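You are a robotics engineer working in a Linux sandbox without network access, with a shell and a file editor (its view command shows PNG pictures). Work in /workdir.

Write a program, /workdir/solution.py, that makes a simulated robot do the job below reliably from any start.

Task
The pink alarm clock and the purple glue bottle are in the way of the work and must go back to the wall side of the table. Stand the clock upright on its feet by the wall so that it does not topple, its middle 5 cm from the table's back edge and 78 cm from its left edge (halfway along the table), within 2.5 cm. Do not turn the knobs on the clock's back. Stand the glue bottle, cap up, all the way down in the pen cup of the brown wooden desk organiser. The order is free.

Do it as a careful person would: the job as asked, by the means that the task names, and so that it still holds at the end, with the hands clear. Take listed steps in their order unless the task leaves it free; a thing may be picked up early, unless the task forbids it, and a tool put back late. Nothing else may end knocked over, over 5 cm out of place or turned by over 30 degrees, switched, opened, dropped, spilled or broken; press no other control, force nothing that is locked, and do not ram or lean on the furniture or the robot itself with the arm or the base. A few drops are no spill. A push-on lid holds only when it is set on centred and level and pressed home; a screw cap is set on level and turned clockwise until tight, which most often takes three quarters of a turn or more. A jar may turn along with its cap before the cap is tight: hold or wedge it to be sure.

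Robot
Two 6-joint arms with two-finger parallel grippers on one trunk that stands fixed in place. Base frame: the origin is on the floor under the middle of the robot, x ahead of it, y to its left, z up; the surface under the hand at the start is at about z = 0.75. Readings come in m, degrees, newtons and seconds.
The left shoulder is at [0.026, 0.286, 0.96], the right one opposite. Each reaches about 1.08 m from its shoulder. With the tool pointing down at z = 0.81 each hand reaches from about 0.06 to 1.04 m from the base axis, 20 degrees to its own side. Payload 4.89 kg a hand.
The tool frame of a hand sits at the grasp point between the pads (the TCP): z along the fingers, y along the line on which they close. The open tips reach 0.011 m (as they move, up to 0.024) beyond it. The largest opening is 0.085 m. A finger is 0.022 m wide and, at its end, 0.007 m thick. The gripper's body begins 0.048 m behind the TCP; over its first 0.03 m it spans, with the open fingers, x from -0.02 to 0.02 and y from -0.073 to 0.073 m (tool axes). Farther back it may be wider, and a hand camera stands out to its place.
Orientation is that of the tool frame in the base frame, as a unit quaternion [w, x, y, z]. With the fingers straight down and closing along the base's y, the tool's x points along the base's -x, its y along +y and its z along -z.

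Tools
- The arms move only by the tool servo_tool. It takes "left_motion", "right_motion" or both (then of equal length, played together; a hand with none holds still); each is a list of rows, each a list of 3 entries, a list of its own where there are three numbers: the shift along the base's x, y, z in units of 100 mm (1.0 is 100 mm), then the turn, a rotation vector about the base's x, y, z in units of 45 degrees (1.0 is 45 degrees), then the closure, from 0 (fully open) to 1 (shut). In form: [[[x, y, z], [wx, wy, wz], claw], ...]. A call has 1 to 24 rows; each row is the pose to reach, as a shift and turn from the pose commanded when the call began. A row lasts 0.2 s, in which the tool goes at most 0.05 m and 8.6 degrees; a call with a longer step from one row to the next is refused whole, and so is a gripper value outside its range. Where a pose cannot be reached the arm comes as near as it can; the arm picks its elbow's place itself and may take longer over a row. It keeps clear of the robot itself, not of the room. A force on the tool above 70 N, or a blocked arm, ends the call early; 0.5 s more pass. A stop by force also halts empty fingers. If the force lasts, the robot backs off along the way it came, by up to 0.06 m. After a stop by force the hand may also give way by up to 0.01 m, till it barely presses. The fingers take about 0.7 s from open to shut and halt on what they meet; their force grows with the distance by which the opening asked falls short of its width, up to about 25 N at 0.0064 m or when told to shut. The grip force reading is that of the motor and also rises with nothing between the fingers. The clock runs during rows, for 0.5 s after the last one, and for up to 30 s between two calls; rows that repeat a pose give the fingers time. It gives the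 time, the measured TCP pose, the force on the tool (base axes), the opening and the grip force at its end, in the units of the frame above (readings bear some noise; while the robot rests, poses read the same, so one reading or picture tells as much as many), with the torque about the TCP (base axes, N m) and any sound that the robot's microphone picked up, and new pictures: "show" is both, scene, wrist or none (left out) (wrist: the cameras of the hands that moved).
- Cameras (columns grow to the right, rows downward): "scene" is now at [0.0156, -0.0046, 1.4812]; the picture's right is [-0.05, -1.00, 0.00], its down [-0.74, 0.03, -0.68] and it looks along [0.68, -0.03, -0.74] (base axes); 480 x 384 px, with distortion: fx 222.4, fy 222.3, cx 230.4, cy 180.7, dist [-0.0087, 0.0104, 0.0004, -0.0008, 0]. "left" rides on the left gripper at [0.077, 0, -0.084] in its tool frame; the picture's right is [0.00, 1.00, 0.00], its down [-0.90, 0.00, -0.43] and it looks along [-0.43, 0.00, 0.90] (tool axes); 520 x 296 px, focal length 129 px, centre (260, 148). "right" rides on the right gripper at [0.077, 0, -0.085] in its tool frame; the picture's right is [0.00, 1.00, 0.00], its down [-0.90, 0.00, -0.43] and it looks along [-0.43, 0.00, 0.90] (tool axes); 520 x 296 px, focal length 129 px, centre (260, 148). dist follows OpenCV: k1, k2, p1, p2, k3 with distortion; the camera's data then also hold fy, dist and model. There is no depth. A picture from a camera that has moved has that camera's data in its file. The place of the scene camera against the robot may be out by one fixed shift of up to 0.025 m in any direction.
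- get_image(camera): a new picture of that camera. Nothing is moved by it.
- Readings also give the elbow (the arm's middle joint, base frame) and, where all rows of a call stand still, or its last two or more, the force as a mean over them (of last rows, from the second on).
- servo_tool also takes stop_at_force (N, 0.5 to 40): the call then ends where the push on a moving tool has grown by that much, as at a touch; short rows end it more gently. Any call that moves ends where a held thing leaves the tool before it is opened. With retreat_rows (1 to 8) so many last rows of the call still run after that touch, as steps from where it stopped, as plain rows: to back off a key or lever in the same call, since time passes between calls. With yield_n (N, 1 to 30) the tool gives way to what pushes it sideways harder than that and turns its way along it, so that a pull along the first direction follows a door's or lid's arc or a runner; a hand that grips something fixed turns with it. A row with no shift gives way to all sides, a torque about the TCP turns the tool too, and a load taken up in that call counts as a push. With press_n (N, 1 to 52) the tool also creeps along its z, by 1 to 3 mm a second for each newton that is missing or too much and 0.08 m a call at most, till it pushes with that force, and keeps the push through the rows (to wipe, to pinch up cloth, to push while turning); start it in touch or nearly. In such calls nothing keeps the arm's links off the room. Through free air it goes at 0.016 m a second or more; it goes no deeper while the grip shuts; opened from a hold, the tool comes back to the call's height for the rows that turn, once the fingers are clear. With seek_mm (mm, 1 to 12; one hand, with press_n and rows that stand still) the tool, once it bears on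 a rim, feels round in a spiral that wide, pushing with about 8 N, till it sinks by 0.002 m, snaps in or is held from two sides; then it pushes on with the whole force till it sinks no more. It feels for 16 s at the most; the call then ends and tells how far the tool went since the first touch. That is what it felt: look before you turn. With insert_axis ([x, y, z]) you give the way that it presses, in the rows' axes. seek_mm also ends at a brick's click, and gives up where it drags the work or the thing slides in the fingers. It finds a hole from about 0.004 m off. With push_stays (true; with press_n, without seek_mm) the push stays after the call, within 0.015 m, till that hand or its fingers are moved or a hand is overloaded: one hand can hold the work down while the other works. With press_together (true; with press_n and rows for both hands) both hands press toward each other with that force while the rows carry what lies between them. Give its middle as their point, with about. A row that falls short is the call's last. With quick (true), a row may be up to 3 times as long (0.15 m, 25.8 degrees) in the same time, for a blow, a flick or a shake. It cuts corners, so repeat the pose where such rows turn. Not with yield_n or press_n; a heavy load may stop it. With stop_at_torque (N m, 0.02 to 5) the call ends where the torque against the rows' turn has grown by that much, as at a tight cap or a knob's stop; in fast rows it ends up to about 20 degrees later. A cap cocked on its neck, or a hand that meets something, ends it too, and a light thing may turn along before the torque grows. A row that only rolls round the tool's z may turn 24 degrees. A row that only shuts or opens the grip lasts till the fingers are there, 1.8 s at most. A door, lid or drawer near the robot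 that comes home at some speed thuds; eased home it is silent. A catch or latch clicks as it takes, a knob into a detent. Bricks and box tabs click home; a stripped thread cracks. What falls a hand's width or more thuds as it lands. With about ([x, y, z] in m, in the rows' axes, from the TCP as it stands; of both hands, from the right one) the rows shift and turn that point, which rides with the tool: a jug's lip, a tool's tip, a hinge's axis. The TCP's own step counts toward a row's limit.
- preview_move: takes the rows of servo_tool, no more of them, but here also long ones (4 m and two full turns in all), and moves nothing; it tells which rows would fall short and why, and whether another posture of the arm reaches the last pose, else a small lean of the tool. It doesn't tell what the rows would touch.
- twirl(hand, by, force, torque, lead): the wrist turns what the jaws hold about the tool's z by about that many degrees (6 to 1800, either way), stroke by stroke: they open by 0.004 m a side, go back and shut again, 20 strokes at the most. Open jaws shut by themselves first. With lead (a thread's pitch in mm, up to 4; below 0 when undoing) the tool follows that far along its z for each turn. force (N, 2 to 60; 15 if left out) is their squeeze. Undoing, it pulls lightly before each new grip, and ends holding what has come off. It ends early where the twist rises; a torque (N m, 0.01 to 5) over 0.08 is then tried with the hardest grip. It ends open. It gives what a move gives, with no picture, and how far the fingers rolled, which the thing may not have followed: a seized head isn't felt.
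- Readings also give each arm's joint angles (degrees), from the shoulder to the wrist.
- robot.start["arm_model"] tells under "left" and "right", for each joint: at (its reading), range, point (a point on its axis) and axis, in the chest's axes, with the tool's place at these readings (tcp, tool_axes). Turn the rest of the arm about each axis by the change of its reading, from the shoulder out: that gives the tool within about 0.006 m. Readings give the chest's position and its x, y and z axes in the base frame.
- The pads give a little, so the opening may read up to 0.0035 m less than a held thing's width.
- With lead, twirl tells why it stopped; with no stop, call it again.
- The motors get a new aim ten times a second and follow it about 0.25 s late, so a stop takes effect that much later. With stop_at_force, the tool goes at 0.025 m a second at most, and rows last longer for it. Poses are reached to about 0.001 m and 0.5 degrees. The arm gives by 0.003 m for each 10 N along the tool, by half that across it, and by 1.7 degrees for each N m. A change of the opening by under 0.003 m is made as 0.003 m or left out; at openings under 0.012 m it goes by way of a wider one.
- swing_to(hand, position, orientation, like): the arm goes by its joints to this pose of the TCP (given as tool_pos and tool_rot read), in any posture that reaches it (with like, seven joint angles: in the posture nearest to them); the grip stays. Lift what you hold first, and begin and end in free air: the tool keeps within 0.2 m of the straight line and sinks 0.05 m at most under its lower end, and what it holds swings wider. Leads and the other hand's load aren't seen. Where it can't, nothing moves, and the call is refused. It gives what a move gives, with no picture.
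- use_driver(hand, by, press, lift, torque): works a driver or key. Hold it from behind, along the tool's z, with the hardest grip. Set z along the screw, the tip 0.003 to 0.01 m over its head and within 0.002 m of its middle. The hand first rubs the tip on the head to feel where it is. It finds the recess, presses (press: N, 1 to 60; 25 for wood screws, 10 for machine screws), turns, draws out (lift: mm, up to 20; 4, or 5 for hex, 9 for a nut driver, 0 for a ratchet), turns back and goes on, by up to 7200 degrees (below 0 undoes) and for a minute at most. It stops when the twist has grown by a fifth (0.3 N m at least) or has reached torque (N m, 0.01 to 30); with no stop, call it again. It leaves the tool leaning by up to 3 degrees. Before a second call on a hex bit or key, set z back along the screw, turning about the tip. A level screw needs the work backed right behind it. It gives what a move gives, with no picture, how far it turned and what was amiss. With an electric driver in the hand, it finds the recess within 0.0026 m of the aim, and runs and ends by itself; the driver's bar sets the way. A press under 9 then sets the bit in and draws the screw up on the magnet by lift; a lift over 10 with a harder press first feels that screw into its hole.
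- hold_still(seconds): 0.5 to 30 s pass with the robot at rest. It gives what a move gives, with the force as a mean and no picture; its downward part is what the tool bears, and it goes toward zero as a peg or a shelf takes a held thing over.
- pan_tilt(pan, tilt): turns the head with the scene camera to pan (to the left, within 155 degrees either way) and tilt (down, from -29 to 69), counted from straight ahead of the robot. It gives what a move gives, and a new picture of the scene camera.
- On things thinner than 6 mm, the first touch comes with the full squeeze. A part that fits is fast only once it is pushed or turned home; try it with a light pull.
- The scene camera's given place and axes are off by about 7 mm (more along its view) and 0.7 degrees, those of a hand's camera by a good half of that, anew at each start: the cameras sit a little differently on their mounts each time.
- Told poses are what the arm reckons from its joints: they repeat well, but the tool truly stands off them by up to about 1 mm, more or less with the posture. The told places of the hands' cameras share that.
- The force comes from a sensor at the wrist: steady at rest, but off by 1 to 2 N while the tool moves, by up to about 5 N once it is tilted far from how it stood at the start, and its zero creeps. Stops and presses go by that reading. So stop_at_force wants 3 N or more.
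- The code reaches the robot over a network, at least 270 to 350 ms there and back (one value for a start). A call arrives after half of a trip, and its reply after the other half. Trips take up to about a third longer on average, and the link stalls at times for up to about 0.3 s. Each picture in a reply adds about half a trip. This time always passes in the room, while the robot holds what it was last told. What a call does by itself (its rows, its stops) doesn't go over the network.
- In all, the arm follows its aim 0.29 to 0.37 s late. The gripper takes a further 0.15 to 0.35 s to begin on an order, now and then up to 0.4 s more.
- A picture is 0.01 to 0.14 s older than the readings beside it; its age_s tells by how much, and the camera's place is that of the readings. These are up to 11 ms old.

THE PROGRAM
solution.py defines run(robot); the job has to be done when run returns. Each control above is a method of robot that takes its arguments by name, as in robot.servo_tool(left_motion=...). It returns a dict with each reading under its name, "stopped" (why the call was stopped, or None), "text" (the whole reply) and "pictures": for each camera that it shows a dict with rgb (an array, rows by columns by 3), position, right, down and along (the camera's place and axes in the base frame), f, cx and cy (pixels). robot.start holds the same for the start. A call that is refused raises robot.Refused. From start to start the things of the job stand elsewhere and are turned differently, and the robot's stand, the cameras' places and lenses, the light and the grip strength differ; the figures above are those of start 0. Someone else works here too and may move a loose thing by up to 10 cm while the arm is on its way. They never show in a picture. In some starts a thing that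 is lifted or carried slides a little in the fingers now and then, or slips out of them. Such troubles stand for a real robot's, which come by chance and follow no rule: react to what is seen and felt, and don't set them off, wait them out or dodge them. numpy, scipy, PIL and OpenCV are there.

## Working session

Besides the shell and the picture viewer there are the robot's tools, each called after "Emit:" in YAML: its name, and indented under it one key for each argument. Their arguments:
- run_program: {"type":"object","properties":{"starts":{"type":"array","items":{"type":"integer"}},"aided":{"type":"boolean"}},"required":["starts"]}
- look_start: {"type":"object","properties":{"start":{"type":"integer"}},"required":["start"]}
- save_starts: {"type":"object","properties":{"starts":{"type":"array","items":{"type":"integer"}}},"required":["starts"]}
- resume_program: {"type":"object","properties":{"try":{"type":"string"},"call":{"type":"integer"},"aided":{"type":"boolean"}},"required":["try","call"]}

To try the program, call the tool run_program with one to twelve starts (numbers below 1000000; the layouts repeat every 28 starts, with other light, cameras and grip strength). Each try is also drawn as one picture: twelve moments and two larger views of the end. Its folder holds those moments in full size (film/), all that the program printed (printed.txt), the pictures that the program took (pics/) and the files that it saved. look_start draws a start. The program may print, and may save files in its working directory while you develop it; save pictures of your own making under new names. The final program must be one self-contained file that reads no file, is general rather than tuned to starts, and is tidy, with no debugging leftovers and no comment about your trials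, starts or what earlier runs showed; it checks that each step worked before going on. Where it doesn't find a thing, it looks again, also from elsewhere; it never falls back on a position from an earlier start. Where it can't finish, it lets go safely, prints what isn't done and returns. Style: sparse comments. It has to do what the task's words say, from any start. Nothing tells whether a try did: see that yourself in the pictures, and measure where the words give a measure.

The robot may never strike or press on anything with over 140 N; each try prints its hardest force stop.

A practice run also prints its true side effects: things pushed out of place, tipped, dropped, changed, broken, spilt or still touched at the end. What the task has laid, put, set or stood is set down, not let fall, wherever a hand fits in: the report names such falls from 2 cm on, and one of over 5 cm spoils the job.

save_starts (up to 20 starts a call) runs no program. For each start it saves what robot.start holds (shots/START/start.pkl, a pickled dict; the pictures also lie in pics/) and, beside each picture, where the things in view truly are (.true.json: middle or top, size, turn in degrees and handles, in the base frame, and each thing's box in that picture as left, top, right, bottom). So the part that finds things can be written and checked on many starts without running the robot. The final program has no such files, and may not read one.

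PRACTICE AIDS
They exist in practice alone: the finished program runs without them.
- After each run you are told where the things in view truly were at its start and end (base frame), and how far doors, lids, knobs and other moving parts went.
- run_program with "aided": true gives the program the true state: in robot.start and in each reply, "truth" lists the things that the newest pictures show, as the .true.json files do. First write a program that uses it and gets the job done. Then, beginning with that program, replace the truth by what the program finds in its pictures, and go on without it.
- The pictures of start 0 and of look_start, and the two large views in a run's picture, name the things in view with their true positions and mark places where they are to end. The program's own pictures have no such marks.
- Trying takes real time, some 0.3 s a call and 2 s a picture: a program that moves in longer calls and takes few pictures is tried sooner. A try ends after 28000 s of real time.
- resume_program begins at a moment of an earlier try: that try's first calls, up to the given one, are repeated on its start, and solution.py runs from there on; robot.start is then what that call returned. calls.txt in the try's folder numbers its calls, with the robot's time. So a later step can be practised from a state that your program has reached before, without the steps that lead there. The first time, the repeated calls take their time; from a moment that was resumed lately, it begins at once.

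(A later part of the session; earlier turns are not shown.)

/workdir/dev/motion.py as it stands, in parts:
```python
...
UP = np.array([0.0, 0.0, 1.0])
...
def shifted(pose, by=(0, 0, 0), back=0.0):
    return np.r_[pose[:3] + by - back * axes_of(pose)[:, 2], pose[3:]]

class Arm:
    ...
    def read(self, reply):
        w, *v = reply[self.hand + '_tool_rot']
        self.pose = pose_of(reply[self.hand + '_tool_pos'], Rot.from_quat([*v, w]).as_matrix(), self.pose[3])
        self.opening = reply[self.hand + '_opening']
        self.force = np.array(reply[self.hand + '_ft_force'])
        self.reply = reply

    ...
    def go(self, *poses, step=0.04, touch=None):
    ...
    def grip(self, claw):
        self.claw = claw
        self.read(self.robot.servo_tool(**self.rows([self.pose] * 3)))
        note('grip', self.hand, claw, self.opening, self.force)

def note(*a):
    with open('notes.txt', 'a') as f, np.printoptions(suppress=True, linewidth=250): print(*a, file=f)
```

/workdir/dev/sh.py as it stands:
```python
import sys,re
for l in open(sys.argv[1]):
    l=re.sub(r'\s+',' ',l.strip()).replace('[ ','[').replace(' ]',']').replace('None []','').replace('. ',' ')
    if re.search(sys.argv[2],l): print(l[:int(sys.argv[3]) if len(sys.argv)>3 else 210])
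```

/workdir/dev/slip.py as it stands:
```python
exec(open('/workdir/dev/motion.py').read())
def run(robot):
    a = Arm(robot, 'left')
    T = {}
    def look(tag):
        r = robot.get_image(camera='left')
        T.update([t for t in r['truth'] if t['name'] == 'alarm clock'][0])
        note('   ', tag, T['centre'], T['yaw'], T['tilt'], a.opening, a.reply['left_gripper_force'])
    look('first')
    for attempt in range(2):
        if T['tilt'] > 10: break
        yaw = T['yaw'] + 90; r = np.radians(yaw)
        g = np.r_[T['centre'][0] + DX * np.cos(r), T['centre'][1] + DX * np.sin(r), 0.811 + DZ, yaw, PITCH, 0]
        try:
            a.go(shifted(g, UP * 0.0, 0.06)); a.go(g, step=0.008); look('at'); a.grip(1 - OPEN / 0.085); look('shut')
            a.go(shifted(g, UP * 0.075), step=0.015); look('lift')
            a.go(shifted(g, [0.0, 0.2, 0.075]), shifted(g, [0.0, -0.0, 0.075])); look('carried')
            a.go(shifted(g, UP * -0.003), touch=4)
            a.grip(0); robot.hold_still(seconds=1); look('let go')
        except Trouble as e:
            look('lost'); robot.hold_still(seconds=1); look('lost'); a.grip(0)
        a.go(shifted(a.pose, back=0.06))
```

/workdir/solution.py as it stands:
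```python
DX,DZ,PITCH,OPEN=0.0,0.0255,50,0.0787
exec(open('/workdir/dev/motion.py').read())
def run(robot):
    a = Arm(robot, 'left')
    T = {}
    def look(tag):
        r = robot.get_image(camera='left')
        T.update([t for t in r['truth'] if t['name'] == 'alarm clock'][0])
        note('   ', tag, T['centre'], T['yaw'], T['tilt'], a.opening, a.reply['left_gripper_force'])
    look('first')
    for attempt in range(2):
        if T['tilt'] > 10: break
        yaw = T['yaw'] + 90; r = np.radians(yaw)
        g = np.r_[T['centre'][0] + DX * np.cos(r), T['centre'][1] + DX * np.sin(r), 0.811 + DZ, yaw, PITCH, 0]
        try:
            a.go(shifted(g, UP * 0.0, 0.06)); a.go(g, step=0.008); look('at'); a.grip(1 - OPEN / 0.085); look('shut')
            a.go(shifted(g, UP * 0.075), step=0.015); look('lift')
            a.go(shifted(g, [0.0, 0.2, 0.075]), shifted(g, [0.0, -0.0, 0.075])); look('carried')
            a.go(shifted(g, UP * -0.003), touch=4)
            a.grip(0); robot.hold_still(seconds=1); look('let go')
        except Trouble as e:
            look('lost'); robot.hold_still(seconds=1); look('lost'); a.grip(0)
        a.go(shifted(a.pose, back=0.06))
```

```bash
cd /workdir; python3 dev/sh.py $(ls -d runs/* | tail -1)/notes.txt '^([a-fh-z])|stopped' 150
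```

```text
first [0.46, -0.041, 0.821] -90.0 0 0.0853 0.0
at [0.46, -0.041, 0.821] -90.0 0 0.0853 0.0
shut [0.46, -0.041, 0.821] -90.0 0 0.0824 8.8
lift [0.461, -0.04, 0.896] -90.0 1 0.0824 8.7
carried [0.46, -0.04, 0.892] -86.0 1 0.0824 9.5
go left 84.7 [0.46 -0.041 0.841 -0.055 50.158 0.152] [-0 -0 0.008] [-0.4 0.2 -0.4] 0.0824 stopped in row 2 (left hand): the force on the tool changed 
let go [0.46, -0.04, 0.821] -86.0 0 0.0853 0.2
at [0.46, -0.04, 0.821] -86.0 0 0.0853 0.1
shut [0.46, -0.039, 0.821] -85.0 0 0.0824 8.7
lift [0.461, -0.039, 0.896] -85.0 0 0.0824 8.1
carried [0.46, -0.04, 0.892] -83.0 1 0.0824 9.1
go left 107.5 [0.46 -0.04 0.841 3.697 50.456 -0.221] [0 0 0.007] [0.1 0 -1.3] 0.0824 stopped in row 2 (left hand): the force on the tool changed by as
let go [0.46, -0.039, 0.821] -84.0 0 0.0853 0.1
```

```bash
cd /workdir; sed -i 's/UP \* 0.075), step=0.015/UP * 0.11), step=0.03/; s/0.075\]/0.11]/g' dev/slip.py; (echo "DX,DZ,PITCH,OPEN=0.0,0.0255,50,0.0787"; cat dev/slip.py) > solution.py
```

```text
(no output)
```

Emit:
resume_program:
  try: "009_start17"
  call: 38
  aided: true

```text
start 17: the program ran to its end; ended at 115 s after 29 calls; force stops 0; side effects: none; picture: runs/015_start17/film.png
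truly, at the start (base frame, m): alarm clock middle [0.46, -0.041, 0.821], turned -90.0 degrees; work table middle [0.599, 0.17, 0.375], turned -90.0 degrees; glue bottle middle [0.431, 0.284, 0.818], turned 139.0 degrees; organiser pen cup top [0.966, -0.084, 0.754], turned -90.0 degrees; glue bottle cap middle [0.431, 0.284, 0.88], turned 139.0 degrees; checker power switch middle [0.588, -0.247, 0.791], turned to -12.0 degrees (shut -12.0, open 12.0); checker test key middle [0.588, -0.285, 0.794], slid to -0.0 (shut 0.0, open 0.003); flexible wire lead middle [0.678, -0.262, 0.754], turned -178.0 degrees; flexible wire lead middle [0.691, -0.268, 0.754], turned 179.0 degrees; clip checker middle [0.615, -0.285, 0.778], turned -90.0 degrees; flexible wire lead middle [0.73, -0.262, 0.754], turned 173.0 degrees; flexible wire lead middle [0.704, -0.274, 0.754], turned 177.0 degrees; flexible wire lead middle [0.717, -0.28, 0.754], turned 175.0 degrees; insulating tape roll middle [0.8, -0.29, 0.763], turned -90.0 degrees; retainer clip middle [0.589, 0.269, 0.771], turned 23.0 degrees; retainer clip middle [0.594, 0.253, 0.767], turned -91.0 degrees
truly, at the end (base frame, m): alarm clock middle [0.463, -0.038, 0.821], turned -89.0 degrees; work table middle [0.599, 0.17, 0.375], turned -90.0 degrees; glue bottle middle [0.97, -0.078, 0.822], turned 104.0 degrees; organiser pen cup top [0.966, -0.084, 0.754], turned -90.0 degrees; alarm switch middle [0.485, -0.033, 0.831], slid to 0.0 (shut 0.0, open 0.009); clock alarm knob middle [0.485, -0.022, 0.813], turned to -0.0 degrees (shut 0.0, open 360.0); clock time knob middle [0.486, -0.054, 0.813], turned to -0.0 degrees (shut 0.0, open 360.0); pass tray middle [0.503, -0.147, 0.763], turned -90.0 degrees; flexible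 wire lead middle [0.575, 0.06, 0.783], turned 122.0 degrees; flexible wire lead middle [0.601, 0.06, 0.775], turned 135.0 degrees; banded lead hank middle [0.611, 0.092, 0.769], turned -90.0 degrees; checker power switch middle [0.588, -0.247, 0.791], turned to -12.0 degrees (shut -12.0, open 12.0); flexible wire lead middle [0.541, 0.186, 0.754], turned 80.0 degrees; checker test key middle [0.588, -0.285, 0.794], slid to -0.0 (shut 0.0, open 0.003); rework tray middle [0.503, -0.327, 0.763], turned -90.0 degrees; clip checker middle [0.615, -0.285, 0.778], turned -90.0 degrees
truly, parts that move: checker power switch turns from -12 (shut) to 12 (open) degrees: -12 at the start, -12 to -12 on the way, -12 at the end; checker test key slides from 0 (shut) to 3 (open) mm: -0 at the start, -0 to -0 on the way, -0 at the end; alarm switch slides from 0 (shut) to 9 (open) mm: 0 at the start, 0 to 0 on the way, 0 at the end; clock alarm knob turns from 0 (shut) to 360 (open) degrees: -0 at the start, -0 to -0 on the way, -0 at the end; clock time knob turns from 0 (shut) to 360 (open) degrees: -0 at the start, -0 to -0 on the way, -0 at the end; parts scale tare button slides from 0 (shut) to 2 (open) mm: -0 at the start, -0 to -0 on the way, -0 at the end
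```

```bash
cd /workdir; python3 dev/sh.py $(ls -d runs/* | tail -1)/notes.txt '^([a-fh-z])|stopped' 150
```

```text
first [0.46, -0.041, 0.821] -90.0 0 0.0853 0.0
at [0.46, -0.041, 0.821] -90.0 0 0.0853 0.0
shut [0.46, -0.041, 0.821] -90.0 0 0.0824 8.8
lift [0.461, -0.04, 0.93] -90.0 1 0.0824 8.7
carried [0.46, -0.041, 0.931] -89.0 1 0.0824 9.0
go left 85.7 [0.46 -0.04 0.837 -0.305 50.415 -0.11] [0 0.001 0.003] [-0.4 -0.2 -0.1] 0.0824 stopped in row 3 (left hand): the force on the tool change
let go [0.461, -0.039, 0.821] -89.0 0 0.0853 0.0
at [0.461, -0.039, 0.821] -89.0 0 0.0853 0.0
shut [0.461, -0.039, 0.821] -89.0 0 0.0824 8.8
lift [0.462, -0.038, 0.931] -89.0 0 0.0824 8.2
carried [0.462, -0.039, 0.931] -89.0 1 0.0824 8.2
go left 109.8 [0.462 -0.039 0.837 1.135 49.9 -0.275] [0.001 0 0.003] [-0.5 -0.9 1.] 0.0824 stopped in row 3 (left hand): the force on the tool changed
let go [0.463, -0.038, 0.821] -89.0 0 0.0848 0.0
```

```bash
cd /workdir; (echo "DX,DZ,PITCH,OPEN=-0.002,-0.004,50,0.0"; cat dev/slip.py) > solution.py
```

```text
(no output)
```

Emit:
resume_program:
  try: "009_start17"
  call: 38
  aided: true

```text
start 17: the program ran to its end; ended at 107 s after 26 calls; force stops 0; side effects: alarm clock tipped; alarm clock was dropped, not set down; alarm clock was let fall 5 cm into its place; picture: runs/016_start17/film.png
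truly, at the start (base frame, m): alarm clock middle [0.46, -0.041, 0.821], turned -90.0 degrees; work table middle [0.599, 0.17, 0.375], turned -90.0 degrees; glue bottle middle [0.431, 0.284, 0.818], turned 139.0 degrees; organiser pen cup top [0.966, -0.084, 0.754], turned -90.0 degrees; glue bottle cap middle [0.431, 0.284, 0.88], turned 139.0 degrees; checker power switch middle [0.588, -0.247, 0.791], turned to -12.0 degrees (shut -12.0, open 12.0); checker test key middle [0.588, -0.285, 0.794], slid to -0.0 (shut 0.0, open 0.003); flexible wire lead middle [0.678, -0.262, 0.754], turned -178.0 degrees; flexible wire lead middle [0.691, -0.268, 0.754], turned 179.0 degrees; clip checker middle [0.615, -0.285, 0.778], turned -90.0 degrees; flexible wire lead middle [0.73, -0.262, 0.754], turned 173.0 degrees; flexible wire lead middle [0.704, -0.274, 0.754], turned 177.0 degrees; flexible wire lead middle [0.717, -0.28, 0.754], turned 175.0 degrees; insulating tape roll middle [0.8, -0.29, 0.763], turned -90.0 degrees; retainer clip middle [0.589, 0.269, 0.771], turned 23.0 degrees; retainer clip middle [0.594, 0.253, 0.767], turned -91.0 degrees
truly, at the end (base frame, m): alarm clock middle [0.528, -0.028, 0.777], turned -91.0 degrees; work table middle [0.599, 0.17, 0.375], turned -90.0 degrees; glue bottle middle [0.97, -0.078, 0.822], turned 104.0 degrees; organiser pen cup top [0.966, -0.084, 0.754], turned -90.0 degrees; pass tray middle [0.503, -0.153, 0.763], turned -91.0 degrees; flexible wire lead middle [0.575, 0.06, 0.783], turned 122.0 degrees; flexible wire lead middle [0.601, 0.06, 0.775], turned 135.0 degrees; banded lead hank middle [0.611, 0.092, 0.769], turned -90.0 degrees; checker power switch middle [0.588, -0.247, 0.791], turned to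 -12.0 degrees (shut -12.0, open 12.0); flexible wire lead middle [0.541, 0.186, 0.754], turned 80.0 degrees; checker test key middle [0.588, -0.285, 0.794], slid to -0.0 (shut 0.0, open 0.003); parts scale middle [0.575, -0.509, 0.759], turned -90.0 degrees; rework tray middle [0.503, -0.327, 0.763], turned -90.0 degrees; parts scale tare button middle [0.489, -0.564, 0.769], slid to -0.0 (shut 0.0, open 0.002); clip checker middle [0.615, -0.285, 0.778], turned -90.0 degrees; checker cord middle [0.802, -0.505, 0.76]
truly, parts that move: checker power switch turns from -12 (shut) to 12 (open) degrees: -12 at the start, -12 to -12 on the way, -12 at the end; checker test key slides from 0 (shut) to 3 (open) mm: -0 at the start, -0 to -0 on the way, -0 at the end; alarm switch slides from 0 (shut) to 9 (open) mm: 0 at the start, 0 to 4.1 on the way, 4.1 at the end; clock alarm knob turns from 0 (shut) to 360 (open) degrees: -0 at the start, -1.3 to -0 on the way, -1.3 at the end; clock time knob turns from 0 (shut) to 360 (open) degrees: -0 at the start, -0 to 0.3 on the way, 0.3 at the end; parts scale tare button slides from 0 (shut) to 2 (open) mm: -0 at the start, -0 to -0 on the way, -0 at the end
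```

```bash
cd /workdir; python3 dev/sh.py $(ls -d runs/* | tail -1)/notes.txt '^([a-fh-z])|stopped' 150
```

```text
first [0.46, -0.041, 0.821] -90.0 0 0.0853 0.0
at [0.46, -0.041, 0.821] -90.0 0 0.0853 0.0
shut [0.461, -0.04, 0.821] -90.0 0 0.0808 33.4
lift [0.462, -0.04, 0.93] -90.0 1 0.0808 33.5
carried [0.461, -0.041, 0.93] -89.0 1 0.0808 33.8
go left 85.8 [0.458 -0.041 0.808 0.152 49.798 0.056] [0 0 0.004] [0.6 -0.1 1.5] 0.0808 stopped in row 3 (left hand): the force on the tool changed by 
let go [0.461, -0.039, 0.821] -89.0 0 0.0853 0.2
at [0.461, -0.039, 0.821] -89.0 0 0.0853 0.1
shut [0.461, -0.038, 0.821] -89.0 0 0.0808 33.3
go left 100.2 [0.459 -0.039 0.912 0.921 50.055 0.076] [0 -0 -0.006] [-0.4 0.1 1.1] 0.012 stopped in row 4 (left hand): the held thing left the tool; t
lost [0.528, -0.028, 0.777] -91.0 90 0.012 2.1
lost [0.528, -0.028, 0.777] -91.0 90 0.012 2.1
```

```bash
cd /workdir; cat > dev/slip.py <<'E'
exec(open('/workdir/dev/motion.py').read())
def run(robot):
    r = Arm(robot, 'right'); r.go([0.62, -0.6, 1.1, 0, 10, 0])
    a = Arm(robot, 'left')
    T = {}
    def look(tag, c='left'):
        r = robot.get_image(camera=c)
        T.update(([t for t in r['truth'] if t['name'] == 'alarm clock'] + [{}])[0])
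        note('   ', tag, T['centre'], T['yaw'], T['tilt'], a.opening, a.reply['left_gripper_force'])
    a.go([0.62, 0.4, 1.1, 0, 10, 0]); look('first', 'scene'); look('first')
    home = np.array(T['centre'][:2])
    for attempt in range(9):
        if T['tilt'] > 10: break
        yaw = T['yaw'] + 90; r = np.radians(yaw)
        g = np.r_[T['centre'][0] + DX * np.cos(r), T['centre'][1] + DX * np.sin(r), 0.811 + DZ, yaw, PITCH, 0]
        try:
            if attempt == 0: a.go(shifted(g, UP * 0.12, 0.06))
            a.go(shifted(g, UP * 0.0, 0.06)); a.go(g, step=0.01); a.grip(1 - OPEN / 0.085)
            a.go(shifted(g, UP * 0.08), step=0.02); look('lift')
            e = np.r_[home, g[2], 0, PITCH, 0]
            a.go(shifted(e, [0.0, -0.05, 0.08]), shifted(e, UP * 0.02)); look('carried')
            a.go(shifted(e, UP * -0.003), touch=4)
            a.grip(0); look('let go')
        except Trouble as e:
            look('LOST'); a.grip(0); robot.hold_still(seconds=1); look('LOST')
        a.go(shifted(a.pose, back=0.06)); look('back')
E
(echo "DX,DZ,PITCH,OPEN=0.0,0.0255,50,0.0787"; cat dev/slip.py) > solution.py
```

```text
(no output)
```

Emit:
run_program:
  starts: [17,13,3,6,8]
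  aided: true

```text
start 17: the program ran to its end; ended at 123 s after 87 calls; force stops 0; side effects: alarm clock tipped; lead stray was pushed out of place; lead stray was pushed out of place; alarm clock was dropped, not set down; the machine was left at fault (alarm h alarm clock); alarm clock was let fall 6 cm into its place; picture: runs/017_start17/film.png
truly, at the start (base frame, m): alarm clock middle [0.46, -0.041, 0.821], turned -90.0 degrees; work table middle [0.599, 0.17, 0.375], turned -90.0 degrees; glue bottle middle [0.431, 0.284, 0.818], turned 139.0 degrees; organiser pen cup top [0.966, -0.084, 0.754], turned -90.0 degrees; glue bottle cap middle [0.431, 0.284, 0.88], turned 139.0 degrees; checker power switch middle [0.588, -0.247, 0.791], turned to -12.0 degrees (shut -12.0, open 12.0); checker test key middle [0.588, -0.285, 0.794], slid to -0.0 (shut 0.0, open 0.003); flexible wire lead middle [0.678, -0.262, 0.754], turned -178.0 degrees; flexible wire lead middle [0.691, -0.268, 0.754], turned 179.0 degrees; clip checker middle [0.615, -0.285, 0.778], turned -90.0 degrees; flexible wire lead middle [0.73, -0.262, 0.754], turned 173.0 degrees; flexible wire lead middle [0.704, -0.274, 0.754], turned 177.0 degrees; flexible wire lead middle [0.717, -0.28, 0.754], turned 175.0 degrees; insulating tape roll middle [0.8, -0.29, 0.763], turned -90.0 degrees; retainer clip middle [0.589, 0.269, 0.771], turned 23.0 degrees; retainer clip middle [0.594, 0.253, 0.767], turned -91.0 degrees
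truly, at the end (base frame, m): alarm clock middle [0.54, 0.025, 0.777], turned -36.0 degrees; work table middle [0.599, 0.17, 0.375], turned -90.0 degrees; glue bottle middle [0.431, 0.284, 0.818], turned 139.0 degrees; organiser pen cup top [0.966, -0.084, 0.754], turned -90.0 degrees; pass tray middle [0.503, -0.147, 0.763], turned -90.0 degrees; flexible wire lead middle [0.601, 0.061, 0.774], turned 127.0 degrees; banded lead hank middle [0.613, 0.105, 0.769], turned -96.0 degrees; flexible wire lead middle [0.643, 0.038, 0.756], turned 164.0 degrees; checker power switch middle [0.588, -0.247, 0.791], turned to -12.0 degrees (shut -12.0, open 12.0); glue bottle cap middle [0.431, 0.284, 0.88], turned 139.0 degrees; checker test key middle [0.588, -0.285, 0.794], slid to -0.0 (shut 0.0, open 0.003); parts scale middle [0.575, -0.509, 0.759], turned -90.0 degrees; parts scale tare button middle [0.489, -0.564, 0.769], slid to -0.0 (shut 0.0, open 0.002); rework tray middle [0.503, -0.327, 0.763], turned -90.0 degrees; clip checker middle [0.615, -0.285, 0.778], turned -90.0 degrees; flexible wire lead middle [0.56, 0.238, 0.754], turned 51.0 degrees
truly, parts that move: checker power switch turns from -12 (shut) to 12 (open) degrees: -12 at the start, -12 to -12 on the way, -12 at the end; checker test key slides from 0 (shut) to 3 (open) mm: -0 at the start, -0 to -0 on the way, -0 at the end; parts scale tare button slides from 0 (shut) to 2 (open) mm: -0 at the start, -0 to -0 on the way, -0 at the end; clock alarm knob turns from 0 (shut) to 360 (open) degrees: -0 at the start, -0 to -0 on the way, 0 at the end

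start 13: the program ran to its end; ended at 118 s after 87 calls; force stops 0; side effects: alarm clock tipped; alarm clock was dropped, not set down; the machine was left at fault (alarm h alarm clock); alarm clock was let fall 7 cm into its place; picture: runs/017_start13/film.png
truly, at the start (base frame, m): alarm clock middle [0.46, -0.041, 0.821], turned -90.0 degrees; work table middle [0.599, 0.17, 0.375], turned -90.0 degrees; glue bottle middle [0.344, 0.128, 0.818], turned -110.0 degrees; organiser pen cup top [0.966, -0.084, 0.754], turned -90.0 degrees; checker test key middle [0.588, -0.285, 0.794], slid to -0.0 (shut 0.0, open 0.003); checker power switch middle [0.588, -0.247, 0.791], turned to -12.0 degrees (shut -12.0, open 12.0); clip checker middle [0.615, -0.285, 0.778], turned -90.0 degrees; flexible wire lead middle [0.678, -0.262, 0.754], turned -178.0 degrees; flexible wire lead middle [0.691, -0.268, 0.754], turned 179.0 degrees; flexible wire lead middle [0.704, -0.274, 0.754], turned 177.0 degrees; flexible wire lead middle [0.717, -0.28, 0.754], turned 175.0 degrees; flexible wire lead middle [0.73, -0.262, 0.754], turned 173.0 degrees; insulating tape roll middle [0.8, -0.29, 0.763], turned -90.0 degrees; smoky storage box middle [0.835, -0.365, 0.825], turned -90.0 degrees; insulating tape roll middle [0.805, -0.357, 0.763], turned -90.0 degrees; rework tray middle [0.503, -0.327, 0.763], turned -90.0 degrees
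truly, at the end (base frame, m): alarm clock middle [0.533, -0.134, 0.784], turned 175.0 degrees; work table middle [0.599, 0.17, 0.375], turned -90.0 degrees; glue bottle middle [0.41, 0.12, 0.765], turned -98.0 degrees; organiser pen cup top [0.966, -0.084, 0.754], turned -90.0 degrees; glue bottle cap middle [0.47, 0.112, 0.765], turned -98.0 degrees; flexible wire lead middle [0.575, 0.06, 0.783], turned 122.0 degrees; pass tray middle [0.528, -0.159, 0.763], turned -96.0 degrees; flexible wire lead middle [0.601, 0.06, 0.775], turned 135.0 degrees; banded lead hank middle [0.611, 0.092, 0.769], turned -90.0 degrees; checker power switch middle [0.588, -0.247, 0.791], turned to -12.0 degrees (shut -12.0, open 12.0); flexible wire lead middle [0.541, 0.186, 0.754], turned 80.0 degrees; checker test key middle [0.588, -0.285, 0.794], slid to -0.0 (shut 0.0, open 0.003); parts scale middle [0.575, -0.509, 0.759], turned -90.0 degrees; parts scale tare button middle [0.489, -0.564, 0.769], slid to -0.0 (shut 0.0, open 0.002); rework tray middle [0.503, -0.329, 0.763], turned -91.0 degrees; clip checker middle [0.615, -0.285, 0.778], turned -90.0 degrees
truly, parts that move: checker test key slides from 0 (shut) to 3 (open) mm: -0 at the start, -0 to -0 on the way, -0 at the end; checker power switch turns from -12 (shut) to 12 (open) degrees: -12 at the start, -12 to -12 on the way, -12 at the end; parts scale tare button slides from 0 (shut) to 2 (open) mm: -0 at the start, -0 to -0 on the way, -0 at the end; alarm switch slides from 0 (shut) to 9 (open) mm: 0 at the start, 0 to 0 on the way, 0 at the end; clock time knob turns from 0 (shut) to 360 (open) degrees: -0 at the start, -8.9 to -0 on the way, -8.9 at the end; clock alarm knob turns from 0 (shut) to 360 (open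) degrees: -0 at the start, -0 to 1 on the way, 1 at the end

start 3: the program ran to its end; ended at 118 s after 83 calls; force stops 0; side effects: alarm clock tipped; alarm clock was dropped, not set down; alarm clock was let fall 5 cm into its place; picture: runs/017_start3/film.png
truly, at the start (base frame, m): alarm clock middle [0.46, -0.141, 0.821], turned -90.0 degrees; work table middle [0.599, 0.07, 0.375], turned -90.0 degrees; glue bottle middle [0.423, 0.136, 0.818], turned 127.0 degrees; organiser pen cup top [0.966, -0.184, 0.754], turned -90.0 degrees; checker power switch middle [0.588, -0.347, 0.791], turned to -12.0 degrees (shut -12.0, open 12.0); checker test key middle [0.588, -0.385, 0.794], slid to -0.0 (shut 0.0, open 0.003); alarm switch middle [0.482, -0.136, 0.831], slid to 0.0 (shut 0.0, open 0.009); clock time knob middle [0.483, -0.157, 0.813], turned to -0.0 degrees (shut 0.0, open 360.0); clip checker middle [0.615, -0.385, 0.778], turned -90.0 degrees; pass tray middle [0.503, -0.247, 0.763], turned -90.0 degrees; clock alarm knob middle [0.483, -0.125, 0.813], turned to -0.0 degrees (shut 0.0, open 360.0); flexible wire lead middle [0.678, -0.362, 0.754], turned -178.0 degrees; flexible wire lead middle [0.691, -0.368, 0.754], turned 179.0 degrees; flexible wire lead middle [0.704, -0.374, 0.754], turned 177.0 degrees; flexible wire lead middle [0.73, -0.362, 0.754], turned 173.0 degrees; flexible wire lead middle [0.717, -0.38, 0.754], turned 175.0 degrees
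truly, at the end (base frame, m): alarm clock middle [0.557, -0.229, 0.785], turned 138.0 degrees; work table middle [0.599, 0.07, 0.375], turned -90.0 degrees; glue bottle middle [0.423, 0.136, 0.818], turned 127.0 degrees; organiser pen cup top [0.966, -0.184, 0.754], turned -90.0 degrees; flexible wire lead middle [0.575, -0.04, 0.783], turned 122.0 degrees; pass tray middle [0.54, -0.253, 0.763], turned -109.0 degrees; flexible wire lead middle [0.601, -0.04, 0.775], turned 135.0 degrees; banded lead hank middle [0.611, -0.008, 0.769], turned -90.0 degrees; glue bottle cap middle [0.423, 0.136, 0.88], turned 127.0 degrees; checker power switch middle [0.588, -0.347, 0.791], turned to -12.0 degrees (shut -12.0, open 12.0); flexible wire lead middle [0.541, 0.086, 0.754], turned 80.0 degrees; checker test key middle [0.588, -0.385, 0.794], slid to -0.0 (shut 0.0, open 0.003); parts scale middle [0.575, -0.609, 0.759], turned -90.0 degrees; rework tray middle [0.503, -0.427, 0.763], turned -90.0 degrees; parts scale tare button middle [0.489, -0.664, 0.769], slid to -0.0 (shut 0.0, open 0.002); clip checker middle [0.615, -0.385, 0.778], turned -90.0 degrees
truly, parts that move: checker power switch turns from -12 (shut) to 12 (open) degrees: -12 at the start, -12 to -12 on the way, -12 at the end; checker test key slides from 0 (shut) to 3 (open) mm: -0 at the start, -0 to -0 on the way, -0 at the end; alarm switch slides from 0 (shut) to 9 (open) mm: 0 at the start, 0 to 0 on the way, 0 at the end; clock time knob turns from 0 (shut) to 360 (open) degrees: -0 at the start, -1.2 to -0 on the way, -1.1 at the end; clock alarm knob turns from 0 (shut) to 360 (open) degrees: -0 at the start, -0 to -0 on the way, -0 at the end; parts scale tare button slides from 0 (shut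) to 2 (open) mm: -0 at the start, -0 to -0 on the way, -0 at the end

start 6: the program ran to its end; ended at 146 s after 109 calls; force stops 0; side effects: none; picture: runs/017_start6/film.png
truly, at the start (base frame, m): alarm clock middle [0.46, -0.091, 0.821], turned -90.0 degrees; work table middle [0.599, 0.12, 0.375], turned -90.0 degrees; glue bottle middle [0.276, 0.215, 0.818], turned 32.0 degrees; organiser pen cup top [0.966, -0.134, 0.754], turned -90.0 degrees; stiff wire lead middle [0.74, 0.382, 0.769], turned -173.0 degrees; stiff wire lead middle [0.741, 0.396, 0.765], turned 159.0 degrees; stiff wire lead middle [0.695, 0.44, 0.77], turned -11.0 degrees; stiff wire lead middle [0.715, 0.421, 0.766], turned -35.0 degrees; stiff wire lead middle [0.727, 0.436, 0.772], turned -168.0 degrees; stiff wire lead middle [0.707, 0.449, 0.77], turned -167.0 degrees; stiff wire lead middle [0.694, 0.466, 0.775], turned -179.0 degrees; stiff wire lead middle [0.714, 0.438, 0.762], turned 31.0 degrees; stiff wire lead middle [0.695, 0.45, 0.764], turned 18.0 degrees; stiff wire lead middle [0.677, 0.453, 0.763], turned 20.0 degrees; stiff wire lead middle [0.732, 0.453, 0.767], turned -10.0 degrees; stiff wire lead middle [0.745, 0.424, 0.761], turned 7.0 degrees
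truly, at the end (base frame, m): alarm clock middle [0.46, -0.091, 0.821], turned -90.0 degrees; work table middle [0.599, 0.12, 0.375], turned -90.0 degrees; glue bottle middle [0.276, 0.215, 0.818], turned 32.0 degrees; organiser pen cup top [0.966, -0.134, 0.754], turned -90.0 degrees; clock alarm knob middle [0.483, -0.075, 0.813], turned to -0.0 degrees (shut 0.0, open 360.0); clock time knob middle [0.483, -0.107, 0.813], turned to -0.0 degrees (shut 0.0, open 360.0); pass tray middle [0.503, -0.198, 0.763], turned -90.0 degrees; flexible wire lead middle [0.575, 0.01, 0.783], turned 122.0 degrees; flexible wire lead middle [0.601, 0.01, 0.775], turned 135.0 degrees; banded lead hank middle [0.611, 0.042, 0.769], turned -90.0 degrees; checker power switch middle [0.588, -0.297, 0.791], turned to -12.0 degrees (shut -12.0, open 12.0); flexible wire lead middle [0.541, 0.136, 0.754], turned 80.0 degrees; checker test key middle [0.588, -0.335, 0.794], slid to -0.0 (shut 0.0, open 0.003); rework tray middle [0.503, -0.377, 0.763], turned -90.0 degrees; clip checker middle [0.615, -0.335, 0.778], turned -90.0 degrees; glue bottle cap middle [0.276, 0.215, 0.88], turned 32.0 degrees
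truly, parts that move: alarm switch slides from 0 (shut) to 9 (open) mm: 0 at the start, 0 to 0 on the way, 0 at the end; clock time knob turns from 0 (shut) to 360 (open) degrees: -0 at the start, -0 to -0 on the way, -0 at the end; clock alarm knob turns from 0 (shut) to 360 (open) degrees: -0 at the start, -0 to -0 on the way, -0 at the end; checker power switch turns from -12 (shut) to 12 (open) degrees: -12 at the start, -12 to -12 on the way, -12 at the end; parts scale tare button slides from 0 (shut) to 2 (open) mm: -0 at the start, -0 to -0 on the way, -0 at the end; checker test key slides from 0 (shut) to 3 (open) mm: -0 at the start, -0 to -0 on the way, -0 at the end

start 8: the program crashed; ended at 16 s after 10 calls; force stops 0; side effects: none; picture: runs/017_start8/film.png
truly, at the start (base frame, m): alarm clock middle [0.46, -0.291, 0.821], turned -90.0 degrees; work table middle [0.599, -0.08, 0.375], turned -90.0 degrees; glue bottle middle [0.314, 0.107, 0.818], turned -147.0 degrees; organiser pen cup top [0.966, -0.334, 0.754], turned -90.0 degrees; pass tray middle [0.503, -0.397, 0.763], turned -90.0 degrees; flexible wire lead middle [0.575, -0.19, 0.783], turned 122.0 degrees; glue bottle cap middle [0.314, 0.107, 0.88], turned -147.0 degrees; checker power switch middle [0.588, -0.497, 0.791], turned to -12.0 degrees (shut -12.0, open 12.0); flexible wire lead middle [0.601, -0.19, 0.775], turned 135.0 degrees; checker test key middle [0.588, -0.535, 0.794], slid to -0.0 (shut 0.0, open 0.003); banded lead hank middle [0.611, -0.158, 0.769], turned -90.0 degrees; clip checker middle [0.615, -0.535, 0.778], turned -90.0 degrees; flexible wire lead middle [0.541, -0.063, 0.754], turned 80.0 degrees; flexible wire lead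 middle [0.612, 0.262, 0.754], turned 26.0 degrees; rework tray middle [0.503, -0.577, 0.763], turned -90.0 degrees; stiff wire lead middle [0.695, 0.24, 0.77], turned -11.0 degrees
truly, at the end (base frame, m): alarm clock middle [0.46, -0.291, 0.821], turned -90.0 degrees; work table middle [0.599, -0.08, 0.375], turned -90.0 degrees; glue bottle middle [0.314, 0.107, 0.818], turned -147.0 degrees; organiser pen cup top [0.966, -0.334, 0.754], turned -90.0 degrees; alarm switch middle [0.483, -0.286, 0.831], slid to 0.0 (shut 0.0, open 0.009); clock alarm knob middle [0.483, -0.275, 0.813], turned to -0.0 degrees (shut 0.0, open 360.0); clock time knob middle [0.483, -0.307, 0.813], turned to -0.0 degrees (shut 0.0, open 360.0); flexible wire lead middle [0.575, -0.19, 0.783], turned 122.0 degrees; pass tray middle [0.503, -0.397, 0.763], turned -90.0 degrees; flexible wire lead middle [0.601, -0.19, 0.775], turned 135.0 degrees; banded lead hank middle [0.611, -0.158, 0.769], turned -90.0 degrees; checker test key middle [0.588, -0.535, 0.794], slid to -0.0 (shut 0.0, open 0.003); checker power switch middle [0.588, -0.497, 0.791], turned to -12.0 degrees (shut -12.0, open 12.0); flexible wire lead middle [0.541, -0.063, 0.754], turned 80.0 degrees; clip checker middle [0.615, -0.535, 0.778], turned -90.0 degrees; flexible wire lead middle [0.678, -0.512, 0.754], turned -178.0 degrees
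truly, parts that move: checker power switch turns from -12 (shut) to 12 (open) degrees: -12 at the start, -12 to -12 on the way, -12 at the end; checker test key slides from 0 (shut) to 3 (open) mm: -0 at the start, -0 to -0 on the way, -0 at the end; alarm switch slides from 0 (shut) to 9 (open) mm: 0 at the start, 0 to 0 on the way, 0 at the end; clock alarm knob turns from 0 (shut) to 360 (open) degrees: -0 at the start, -0 to -0 on the way, -0 at the end; clock time knob turns from 0 (shut) to 360 (open) degrees: -0 at the start, -0 to -0 on the way, -0 at the end
Traceback (most recent call last):
  File "solution.py", line 27, in run
    a.go(shifted(a.pose, back=0.06)); look('back')
    ~~~~^^^^^^^^^^^^^^^^^^^^^^^^^^^^
  File "<string>", line 72, in go
<run_path>.Trouble: the arm fell short
```

```bash
cd /workdir; for d in $(ls -d runs/* | tail -5); do echo == $d; python3 dev/sh.py $d/notes.txt '^(lift|carr|LOST)|left the' 62 | sed -E 's/^(lift|carried) \[[^,]*, [^,]*, ([0-9.]*)\].*/\2/' | tr '\n' ' '; echo; done
```

```text
== runs/017_start13
0.901 0.843 0.898 0.839 0.901 0.841 0.899 0.838 0.902 0.842 0.901 0.842 go left 111.1 [0.46 -0.041 0.916 -0.048 49.902 -0.104] [-0 0 - LOST [0.533, -0.134, 0.784] 175.0 98 0.0788 0.1 LOST [0.533, -0.134, 0.784] 175.0 98 0.0848 0.1 
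== runs/017_start17
0.901 0.841 0.901 0.841 0.902 0.842 0.9 0.841 0.901 0.837 0.901 0.842 go left 116.3 [0.459 -0.04 0.917 1.073 50.056 0.131] [0 0.001  LOST [0.54, 0.025, 0.777] -36.0 90 0.0788 0.0 LOST [0.54, 0.025, 0.777] -36.0 90 0.0853 0.0 
== runs/017_start3
go left 17.1 [0.46 -0.142 0.916 -0.048 50.055 -0.104] [0 -0.00 LOST [0.463, -0.133, 0.821] -86.0 0 0.0788 0.1 LOST [0.463, -0.133, 0.821] -86.0 0 0.0851 0.1 go left 31.4 [0.463 -0.134 0.912 4.21 49.944 -0.191] [-0 -0.00 LOST [0.464, -0.13, 0.821] -83.0 0 0.0788 0.0 LOST [0.464, -0.13, 0.821] -83.0 0 0.0848 0.0 0.901 0.842 0.902 0.843 0.9 0.838 0.901 0.842 go left 110.8 [0.46 -0.142 0.916 -0.104 49.694 0.048] [0 0 -0. LOST [0.557, -0.229, 0.785] 138.0 99 0.0788 0.1 LOST [0.557, -0.229, 0.785] 138.0 99 0.0851 0.2 
== runs/017_start6
go left 16.2 [0.46 -0.091 0.913 -0.152 49.694 -0.056] [-0.001  LOST [0.46, -0.088, 0.821] -87.0 0 0.0793 0.0 LOST [0.46, -0.088, 0.821] -87.0 0 0.0853 0.1 0.901 0.842 0.901 0.841 0.901 0.841 0.901 0.839 0.901 0.842 go left 107.7 [0.459 -0.092 0.915 -2.867 49.955 -0.182] [-0 0  LOST [0.46, -0.089, 0.821] -88.0 0 0.0793 0.1 LOST [0.46, -0.089, 0.821] -88.0 0 0.0853 0.1 0.901 0.84 0.902 0.842 
== runs/017_start8
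LOST [0.46, -0.291, 0.821] -90.0 0 0.0852 0.2 LOST [0.46, -0.291, 0.821] -90.0 0 0.0852 0.2 
```

```bash
cd /workdir; sed -i 's/range(9)/range(14)/; s/a.go(shifted(e, \[0.0, -0.05, 0.08\]), shifted(e, UP \* 0.02)); look(.carried.)/a.go(shifted(e, UP * 0.012))/; s/a.grip(0); look(.let go.)/a.grip(0)/' dev/slip.py; sed -i 's/a.go(\[0.62, 0.4, 1.1, 0, 10, 0\])/a.go([0.62, 0.3, 1.1, 0, 10, 0], [0.55, 0.0, 1.1, 0, 30, 0])/' dev/slip.py; (echo "DX,DZ,PITCH,OPEN=0.0,0.0255,50,0.0804"; cat dev/slip.py) > solution.py; tail -16 solution.py
```

```text
    home = np.array(T['centre'][:2])
    for attempt in range(14):
        if T['tilt'] > 10: break
        yaw = T['yaw'] + 90; r = np.radians(yaw)
        g = np.r_[T['centre'][0] + DX * np.cos(r), T['centre'][1] + DX * np.sin(r), 0.811 + DZ, yaw, PITCH, 0]
        try:
            if attempt == 0: a.go(shifted(g, UP * 0.12, 0.06))
            a.go(shifted(g, UP * 0.0, 0.06)); a.go(g, step=0.01); a.grip(1 - OPEN / 0.085)
            a.go(shifted(g, UP * 0.08), step=0.02); look('lift')
            e = np.r_[home, g[2], 0, PITCH, 0]
            a.go(shifted(e, UP * 0.012))
            a.go(shifted(e, UP * -0.003), touch=4)
            a.grip(0)
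        except Trouble as e:
            look('LOST'); a.grip(0); robot.hold_still(seconds=1); look('LOST')
        a.go(shifted(a.pose, back=0.06)); look('back')
```

Emit:
run_program:
  starts: [17,13,3,6]
  aided: true

```text
start 17: the program ran to its end; ended at 214 s after 145 calls; force stops 0; side effects: none; picture: runs/018_start17/film.png
truly, at the start (base frame, m): alarm clock middle [0.46, -0.041, 0.821], turned -90.0 degrees; work table middle [0.599, 0.17, 0.375], turned -90.0 degrees; glue bottle middle [0.431, 0.284, 0.818], turned 139.0 degrees; organiser pen cup top [0.966, -0.084, 0.754], turned -90.0 degrees; glue bottle cap middle [0.431, 0.284, 0.88], turned 139.0 degrees; checker power switch middle [0.588, -0.247, 0.791], turned to -12.0 degrees (shut -12.0, open 12.0); checker test key middle [0.588, -0.285, 0.794], slid to -0.0 (shut 0.0, open 0.003); flexible wire lead middle [0.678, -0.262, 0.754], turned -178.0 degrees; flexible wire lead middle [0.691, -0.268, 0.754], turned 179.0 degrees; clip checker middle [0.615, -0.285, 0.778], turned -90.0 degrees; flexible wire lead middle [0.73, -0.262, 0.754], turned 173.0 degrees; flexible wire lead middle [0.704, -0.274, 0.754], turned 177.0 degrees; flexible wire lead middle [0.717, -0.28, 0.754], turned 175.0 degrees; insulating tape roll middle [0.8, -0.29, 0.763], turned -90.0 degrees; retainer clip middle [0.589, 0.269, 0.771], turned 23.0 degrees; retainer clip middle [0.594, 0.253, 0.767], turned -91.0 degrees
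truly, at the end (base frame, m): alarm clock middle [0.461, -0.04, 0.821], turned -88.0 degrees; work table middle [0.599, 0.17, 0.375], turned -90.0 degrees; glue bottle middle [0.431, 0.284, 0.818], turned 139.0 degrees; organiser pen cup top [0.966, -0.084, 0.754], turned -90.0 degrees; pass tray middle [0.507, -0.161, 0.763], turned -90.0 degrees; flexible wire lead middle [0.575, 0.06, 0.783], turned 122.0 degrees; flexible wire lead middle [0.601, 0.06, 0.775], turned 135.0 degrees; banded lead hank middle [0.611, 0.092, 0.769], turned -90.0 degrees; checker power switch middle [0.588, -0.247, 0.791], turned to -12.0 degrees (shut -12.0, open 12.0); flexible wire lead middle [0.541, 0.186, 0.754], turned 80.0 degrees; checker test key middle [0.588, -0.285, 0.794], slid to -0.0 (shut 0.0, open 0.003); rework tray middle [0.503, -0.327, 0.763], turned -90.0 degrees; clip checker middle [0.615, -0.285, 0.778], turned -90.0 degrees; parts scale middle [0.575, -0.509, 0.759], turned -90.0 degrees; parts scale tare button middle [0.489, -0.564, 0.769], slid to -0.0 (shut 0.0, open 0.002); flexible wire lead middle [0.678, -0.262, 0.754], turned -178.0 degrees
truly, parts that move: checker power switch turns from -12 (shut) to 12 (open) degrees: -12 at the start, -12 to -12 on the way, -12 at the end; checker test key slides from 0 (shut) to 3 (open) mm: -0 at the start, -0 to -0 on the way, -0 at the end; clock alarm knob turns from 0 (shut) to 360 (open) degrees: -0 at the start, -0 to -0 on the way, -0 at the end; parts scale tare button slides from 0 (shut) to 2 (open) mm: -0 at the start, -0 to -0 on the way, -0 at the end

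start 13: the program ran to its end; ended at 128 s after 91 calls; force stops 0; side effects: alarm clock tipped; lead stray was pushed out of place; lead stray was pushed out of place; alarm clock was dropped, not set down; alarm clock was let fall 7 cm into its place; picture: runs/018_start13/film.png
truly, at the start (base frame, m): alarm clock middle [0.46, -0.041, 0.821], turned -90.0 degrees; work table middle [0.599, 0.17, 0.375], turned -90.0 degrees; glue bottle middle [0.344, 0.128, 0.818], turned -110.0 degrees; organiser pen cup top [0.966, -0.084, 0.754], turned -90.0 degrees; checker test key middle [0.588, -0.285, 0.794], slid to -0.0 (shut 0.0, open 0.003); checker power switch middle [0.588, -0.247, 0.791], turned to -12.0 degrees (shut -12.0, open 12.0); clip checker middle [0.615, -0.285, 0.778], turned -90.0 degrees; flexible wire lead middle [0.678, -0.262, 0.754], turned -178.0 degrees; flexible wire lead middle [0.691, -0.268, 0.754], turned 179.0 degrees; flexible wire lead middle [0.704, -0.274, 0.754], turned 177.0 degrees; flexible wire lead middle [0.717, -0.28, 0.754], turned 175.0 degrees; flexible wire lead middle [0.73, -0.262, 0.754], turned 173.0 degrees; insulating tape roll middle [0.8, -0.29, 0.763], turned -90.0 degrees; smoky storage box middle [0.835, -0.365, 0.825], turned -90.0 degrees; insulating tape roll middle [0.805, -0.357, 0.763], turned -90.0 degrees; rework tray middle [0.503, -0.327, 0.763], turned -90.0 degrees
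truly, at the end (base frame, m): alarm clock middle [0.548, 0.021, 0.779], turned -49.0 degrees; work table middle [0.599, 0.17, 0.375], turned -90.0 degrees; glue bottle middle [0.385, 0.188, 0.765], turned -34.0 degrees; organiser pen cup top [0.966, -0.084, 0.754], turned -90.0 degrees; pass tray middle [0.505, -0.154, 0.763], turned -89.0 degrees; banded lead hank middle [0.618, 0.107, 0.769], turned -93.0 degrees; checker power switch middle [0.588, -0.247, 0.791], turned to -12.0 degrees (shut -12.0, open 12.0); flexible wire lead middle [0.678, 0.017, 0.757], turned -180.0 degrees; checker test key middle [0.588, -0.285, 0.794], slid to -0.0 (shut 0.0, open 0.003); glue bottle cap middle [0.42, 0.238, 0.765], turned -34.0 degrees; flexible wire lead middle [0.704, -0.008, 0.756], turned 96.0 degrees; parts scale middle [0.575, -0.509, 0.759], turned -90.0 degrees; rework tray middle [0.503, -0.327, 0.763], turned -90.0 degrees; parts scale tare button middle [0.489, -0.564, 0.769], slid to -0.0 (shut 0.0, open 0.002); flexible wire lead middle [0.552, 0.222, 0.754], turned 61.0 degrees; clip checker middle [0.615, -0.285, 0.778], turned -90.0 degrees
truly, parts that move: checker test key slides from 0 (shut) to 3 (open) mm: -0 at the start, -0 to -0 on the way, -0 at the end; checker power switch turns from -12 (shut) to 12 (open) degrees: -12 at the start, -12 to -12 on the way, -12 at the end; parts scale tare button slides from 0 (shut) to 2 (open) mm: -0 at the start, -0 to -0 on the way, -0 at the end; alarm switch slides from 0 (shut) to 9 (open) mm: 0 at the start, 0 to 0 on the way, 0 at the end; clock alarm knob turns from 0 (shut) to 360 (open) degrees: -0 at the start, -0 to -0 on the way, -0 at the end; clock time knob turns from 0 (shut) to 360 (open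) degrees: -0 at the start, -12 to -0 on the way, -12 at the end

start 3: the program ran to its end; ended at 168 s after 115 calls; force stops 0; side effects: alarm clock tipped; alarm clock was dropped, not set down; alarm clock was let fall 8 cm into its place; picture: runs/018_start3/film.png
truly, at the start (base frame, m): alarm clock middle [0.46, -0.141, 0.821], turned -90.0 degrees; work table middle [0.599, 0.07, 0.375], turned -90.0 degrees; glue bottle middle [0.423, 0.136, 0.818], turned 127.0 degrees; organiser pen cup top [0.966, -0.184, 0.754], turned -90.0 degrees; checker power switch middle [0.588, -0.347, 0.791], turned to -12.0 degrees (shut -12.0, open 12.0); checker test key middle [0.588, -0.385, 0.794], slid to -0.0 (shut 0.0, open 0.003); alarm switch middle [0.482, -0.136, 0.831], slid to 0.0 (shut 0.0, open 0.009); clock time knob middle [0.483, -0.157, 0.813], turned to -0.0 degrees (shut 0.0, open 360.0); clip checker middle [0.615, -0.385, 0.778], turned -90.0 degrees; pass tray middle [0.503, -0.247, 0.763], turned -90.0 degrees; clock alarm knob middle [0.483, -0.125, 0.813], turned to -0.0 degrees (shut 0.0, open 360.0); flexible wire lead middle [0.678, -0.362, 0.754], turned -178.0 degrees; flexible wire lead middle [0.691, -0.368, 0.754], turned 179.0 degrees; flexible wire lead middle [0.704, -0.374, 0.754], turned 177.0 degrees; flexible wire lead middle [0.73, -0.362, 0.754], turned 173.0 degrees; flexible wire lead middle [0.717, -0.38, 0.754], turned 175.0 degrees
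truly, at the end (base frame, m): alarm clock middle [0.515, -0.249, 0.784], turned 154.0 degrees; work table middle [0.599, 0.07, 0.375], turned -90.0 degrees; glue bottle middle [0.423, 0.136, 0.818], turned 127.0 degrees; organiser pen cup top [0.966, -0.184, 0.754], turned -90.0 degrees; pass tray middle [0.508, -0.262, 0.763], turned -90.0 degrees; flexible wire lead middle [0.575, -0.04, 0.783], turned 122.0 degrees; flexible wire lead middle [0.601, -0.04, 0.775], turned 135.0 degrees; banded lead hank middle [0.611, -0.008, 0.769], turned -90.0 degrees; glue bottle cap middle [0.423, 0.136, 0.88], turned 127.0 degrees; checker power switch middle [0.588, -0.347, 0.791], turned to -12.0 degrees (shut -12.0, open 12.0); flexible wire lead middle [0.541, 0.086, 0.754], turned 80.0 degrees; checker test key middle [0.588, -0.385, 0.794], slid to -0.0 (shut 0.0, open 0.003); parts scale middle [0.575, -0.609, 0.759], turned -90.0 degrees; rework tray middle [0.503, -0.428, 0.763], turned -90.0 degrees; parts scale tare button middle [0.489, -0.664, 0.769], slid to -0.0 (shut 0.0, open 0.002); clip checker middle [0.615, -0.385, 0.778], turned -90.0 degrees
truly, parts that move: checker power switch turns from -12 (shut) to 12 (open) degrees: -12 at the start, -12 to -12 on the way, -12 at the end; checker test key slides from 0 (shut) to 3 (open) mm: -0 at the start, -0 to -0 on the way, -0 at the end; alarm switch slides from 0 (shut) to 9 (open) mm: 0 at the start, 0 to 0 on the way, 0 at the end; clock time knob turns from 0 (shut) to 360 (open) degrees: -0 at the start, -0 to 1.4 on the way, 1.4 at the end; clock alarm knob turns from 0 (shut) to 360 (open) degrees: -0 at the start, -0 to -0 on the way, -0 at the end; parts scale tare button slides from 0 (shut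) to 2 (open) mm: -0 at the start, -0 to -0 on the way, -0 at the end

start 6: the program ran to its end; ended at 150 s after 105 calls; force stops 0; side effects: alarm clock tipped; alarm clock was dropped, not set down; alarm clock was let fall 9 cm into its place; picture: runs/018_start6/film.png
truly, at the start (base frame, m): alarm clock middle [0.46, -0.091, 0.821], turned -90.0 degrees; work table middle [0.599, 0.12, 0.375], turned -90.0 degrees; glue bottle middle [0.276, 0.215, 0.818], turned 32.0 degrees; organiser pen cup top [0.966, -0.134, 0.754], turned -90.0 degrees; stiff wire lead middle [0.74, 0.382, 0.769], turned -173.0 degrees; stiff wire lead middle [0.741, 0.396, 0.765], turned 159.0 degrees; stiff wire lead middle [0.695, 0.44, 0.77], turned -11.0 degrees; stiff wire lead middle [0.715, 0.421, 0.766], turned -35.0 degrees; stiff wire lead middle [0.727, 0.436, 0.772], turned -168.0 degrees; stiff wire lead middle [0.707, 0.449, 0.77], turned -167.0 degrees; stiff wire lead middle [0.694, 0.466, 0.775], turned -179.0 degrees; stiff wire lead middle [0.714, 0.438, 0.762], turned 31.0 degrees; stiff wire lead middle [0.695, 0.45, 0.764], turned 18.0 degrees; stiff wire lead middle [0.677, 0.453, 0.763], turned 20.0 degrees; stiff wire lead middle [0.732, 0.453, 0.767], turned -10.0 degrees; stiff wire lead middle [0.745, 0.424, 0.761], turned 7.0 degrees
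truly, at the end (base frame, m): alarm clock middle [0.57, -0.056, 0.781], turned -39.0 degrees; work table middle [0.599, 0.12, 0.375], turned -90.0 degrees; glue bottle middle [0.276, 0.215, 0.818], turned 32.0 degrees; organiser pen cup top [0.966, -0.134, 0.754], turned -90.0 degrees; pass tray middle [0.504, -0.206, 0.763], turned -89.0 degrees; flexible wire lead middle [0.584, 0.003, 0.778], turned 126.0 degrees; flexible wire lead middle [0.607, 0.008, 0.774], turned 140.0 degrees; banded lead hank middle [0.615, 0.046, 0.769], turned -91.0 degrees; checker power switch middle [0.588, -0.297, 0.791], turned to -12.0 degrees (shut -12.0, open 12.0); flexible wire lead middle [0.541, 0.136, 0.754], turned 80.0 degrees; glue bottle cap middle [0.276, 0.215, 0.88], turned 32.0 degrees; parts scale middle [0.575, -0.559, 0.759], turned -90.0 degrees; checker test key middle [0.588, -0.335, 0.794], slid to -0.0 (shut 0.0, open 0.003); parts scale tare button middle [0.489, -0.614, 0.769], slid to -0.0 (shut 0.0, open 0.002); rework tray middle [0.503, -0.377, 0.763], turned -90.0 degrees; clip checker middle [0.615, -0.335, 0.778], turned -90.0 degrees
truly, parts that move: parts scale tare button slides from 0 (shut) to 2 (open) mm: -0 at the start, -0 to -0 on the way, -0 at the end; clock alarm knob turns from 0 (shut) to 360 (open) degrees: -0 at the start, -0 to -0 on the way, 0 at the end; checker power switch turns from -12 (shut) to 12 (open) degrees: -12 at the start, -12 to -12 on the way, -12 at the end; checker test key slides from 0 (shut) to 3 (open) mm: -0 at the start, -0 to -0 on the way, -0 at the end
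```

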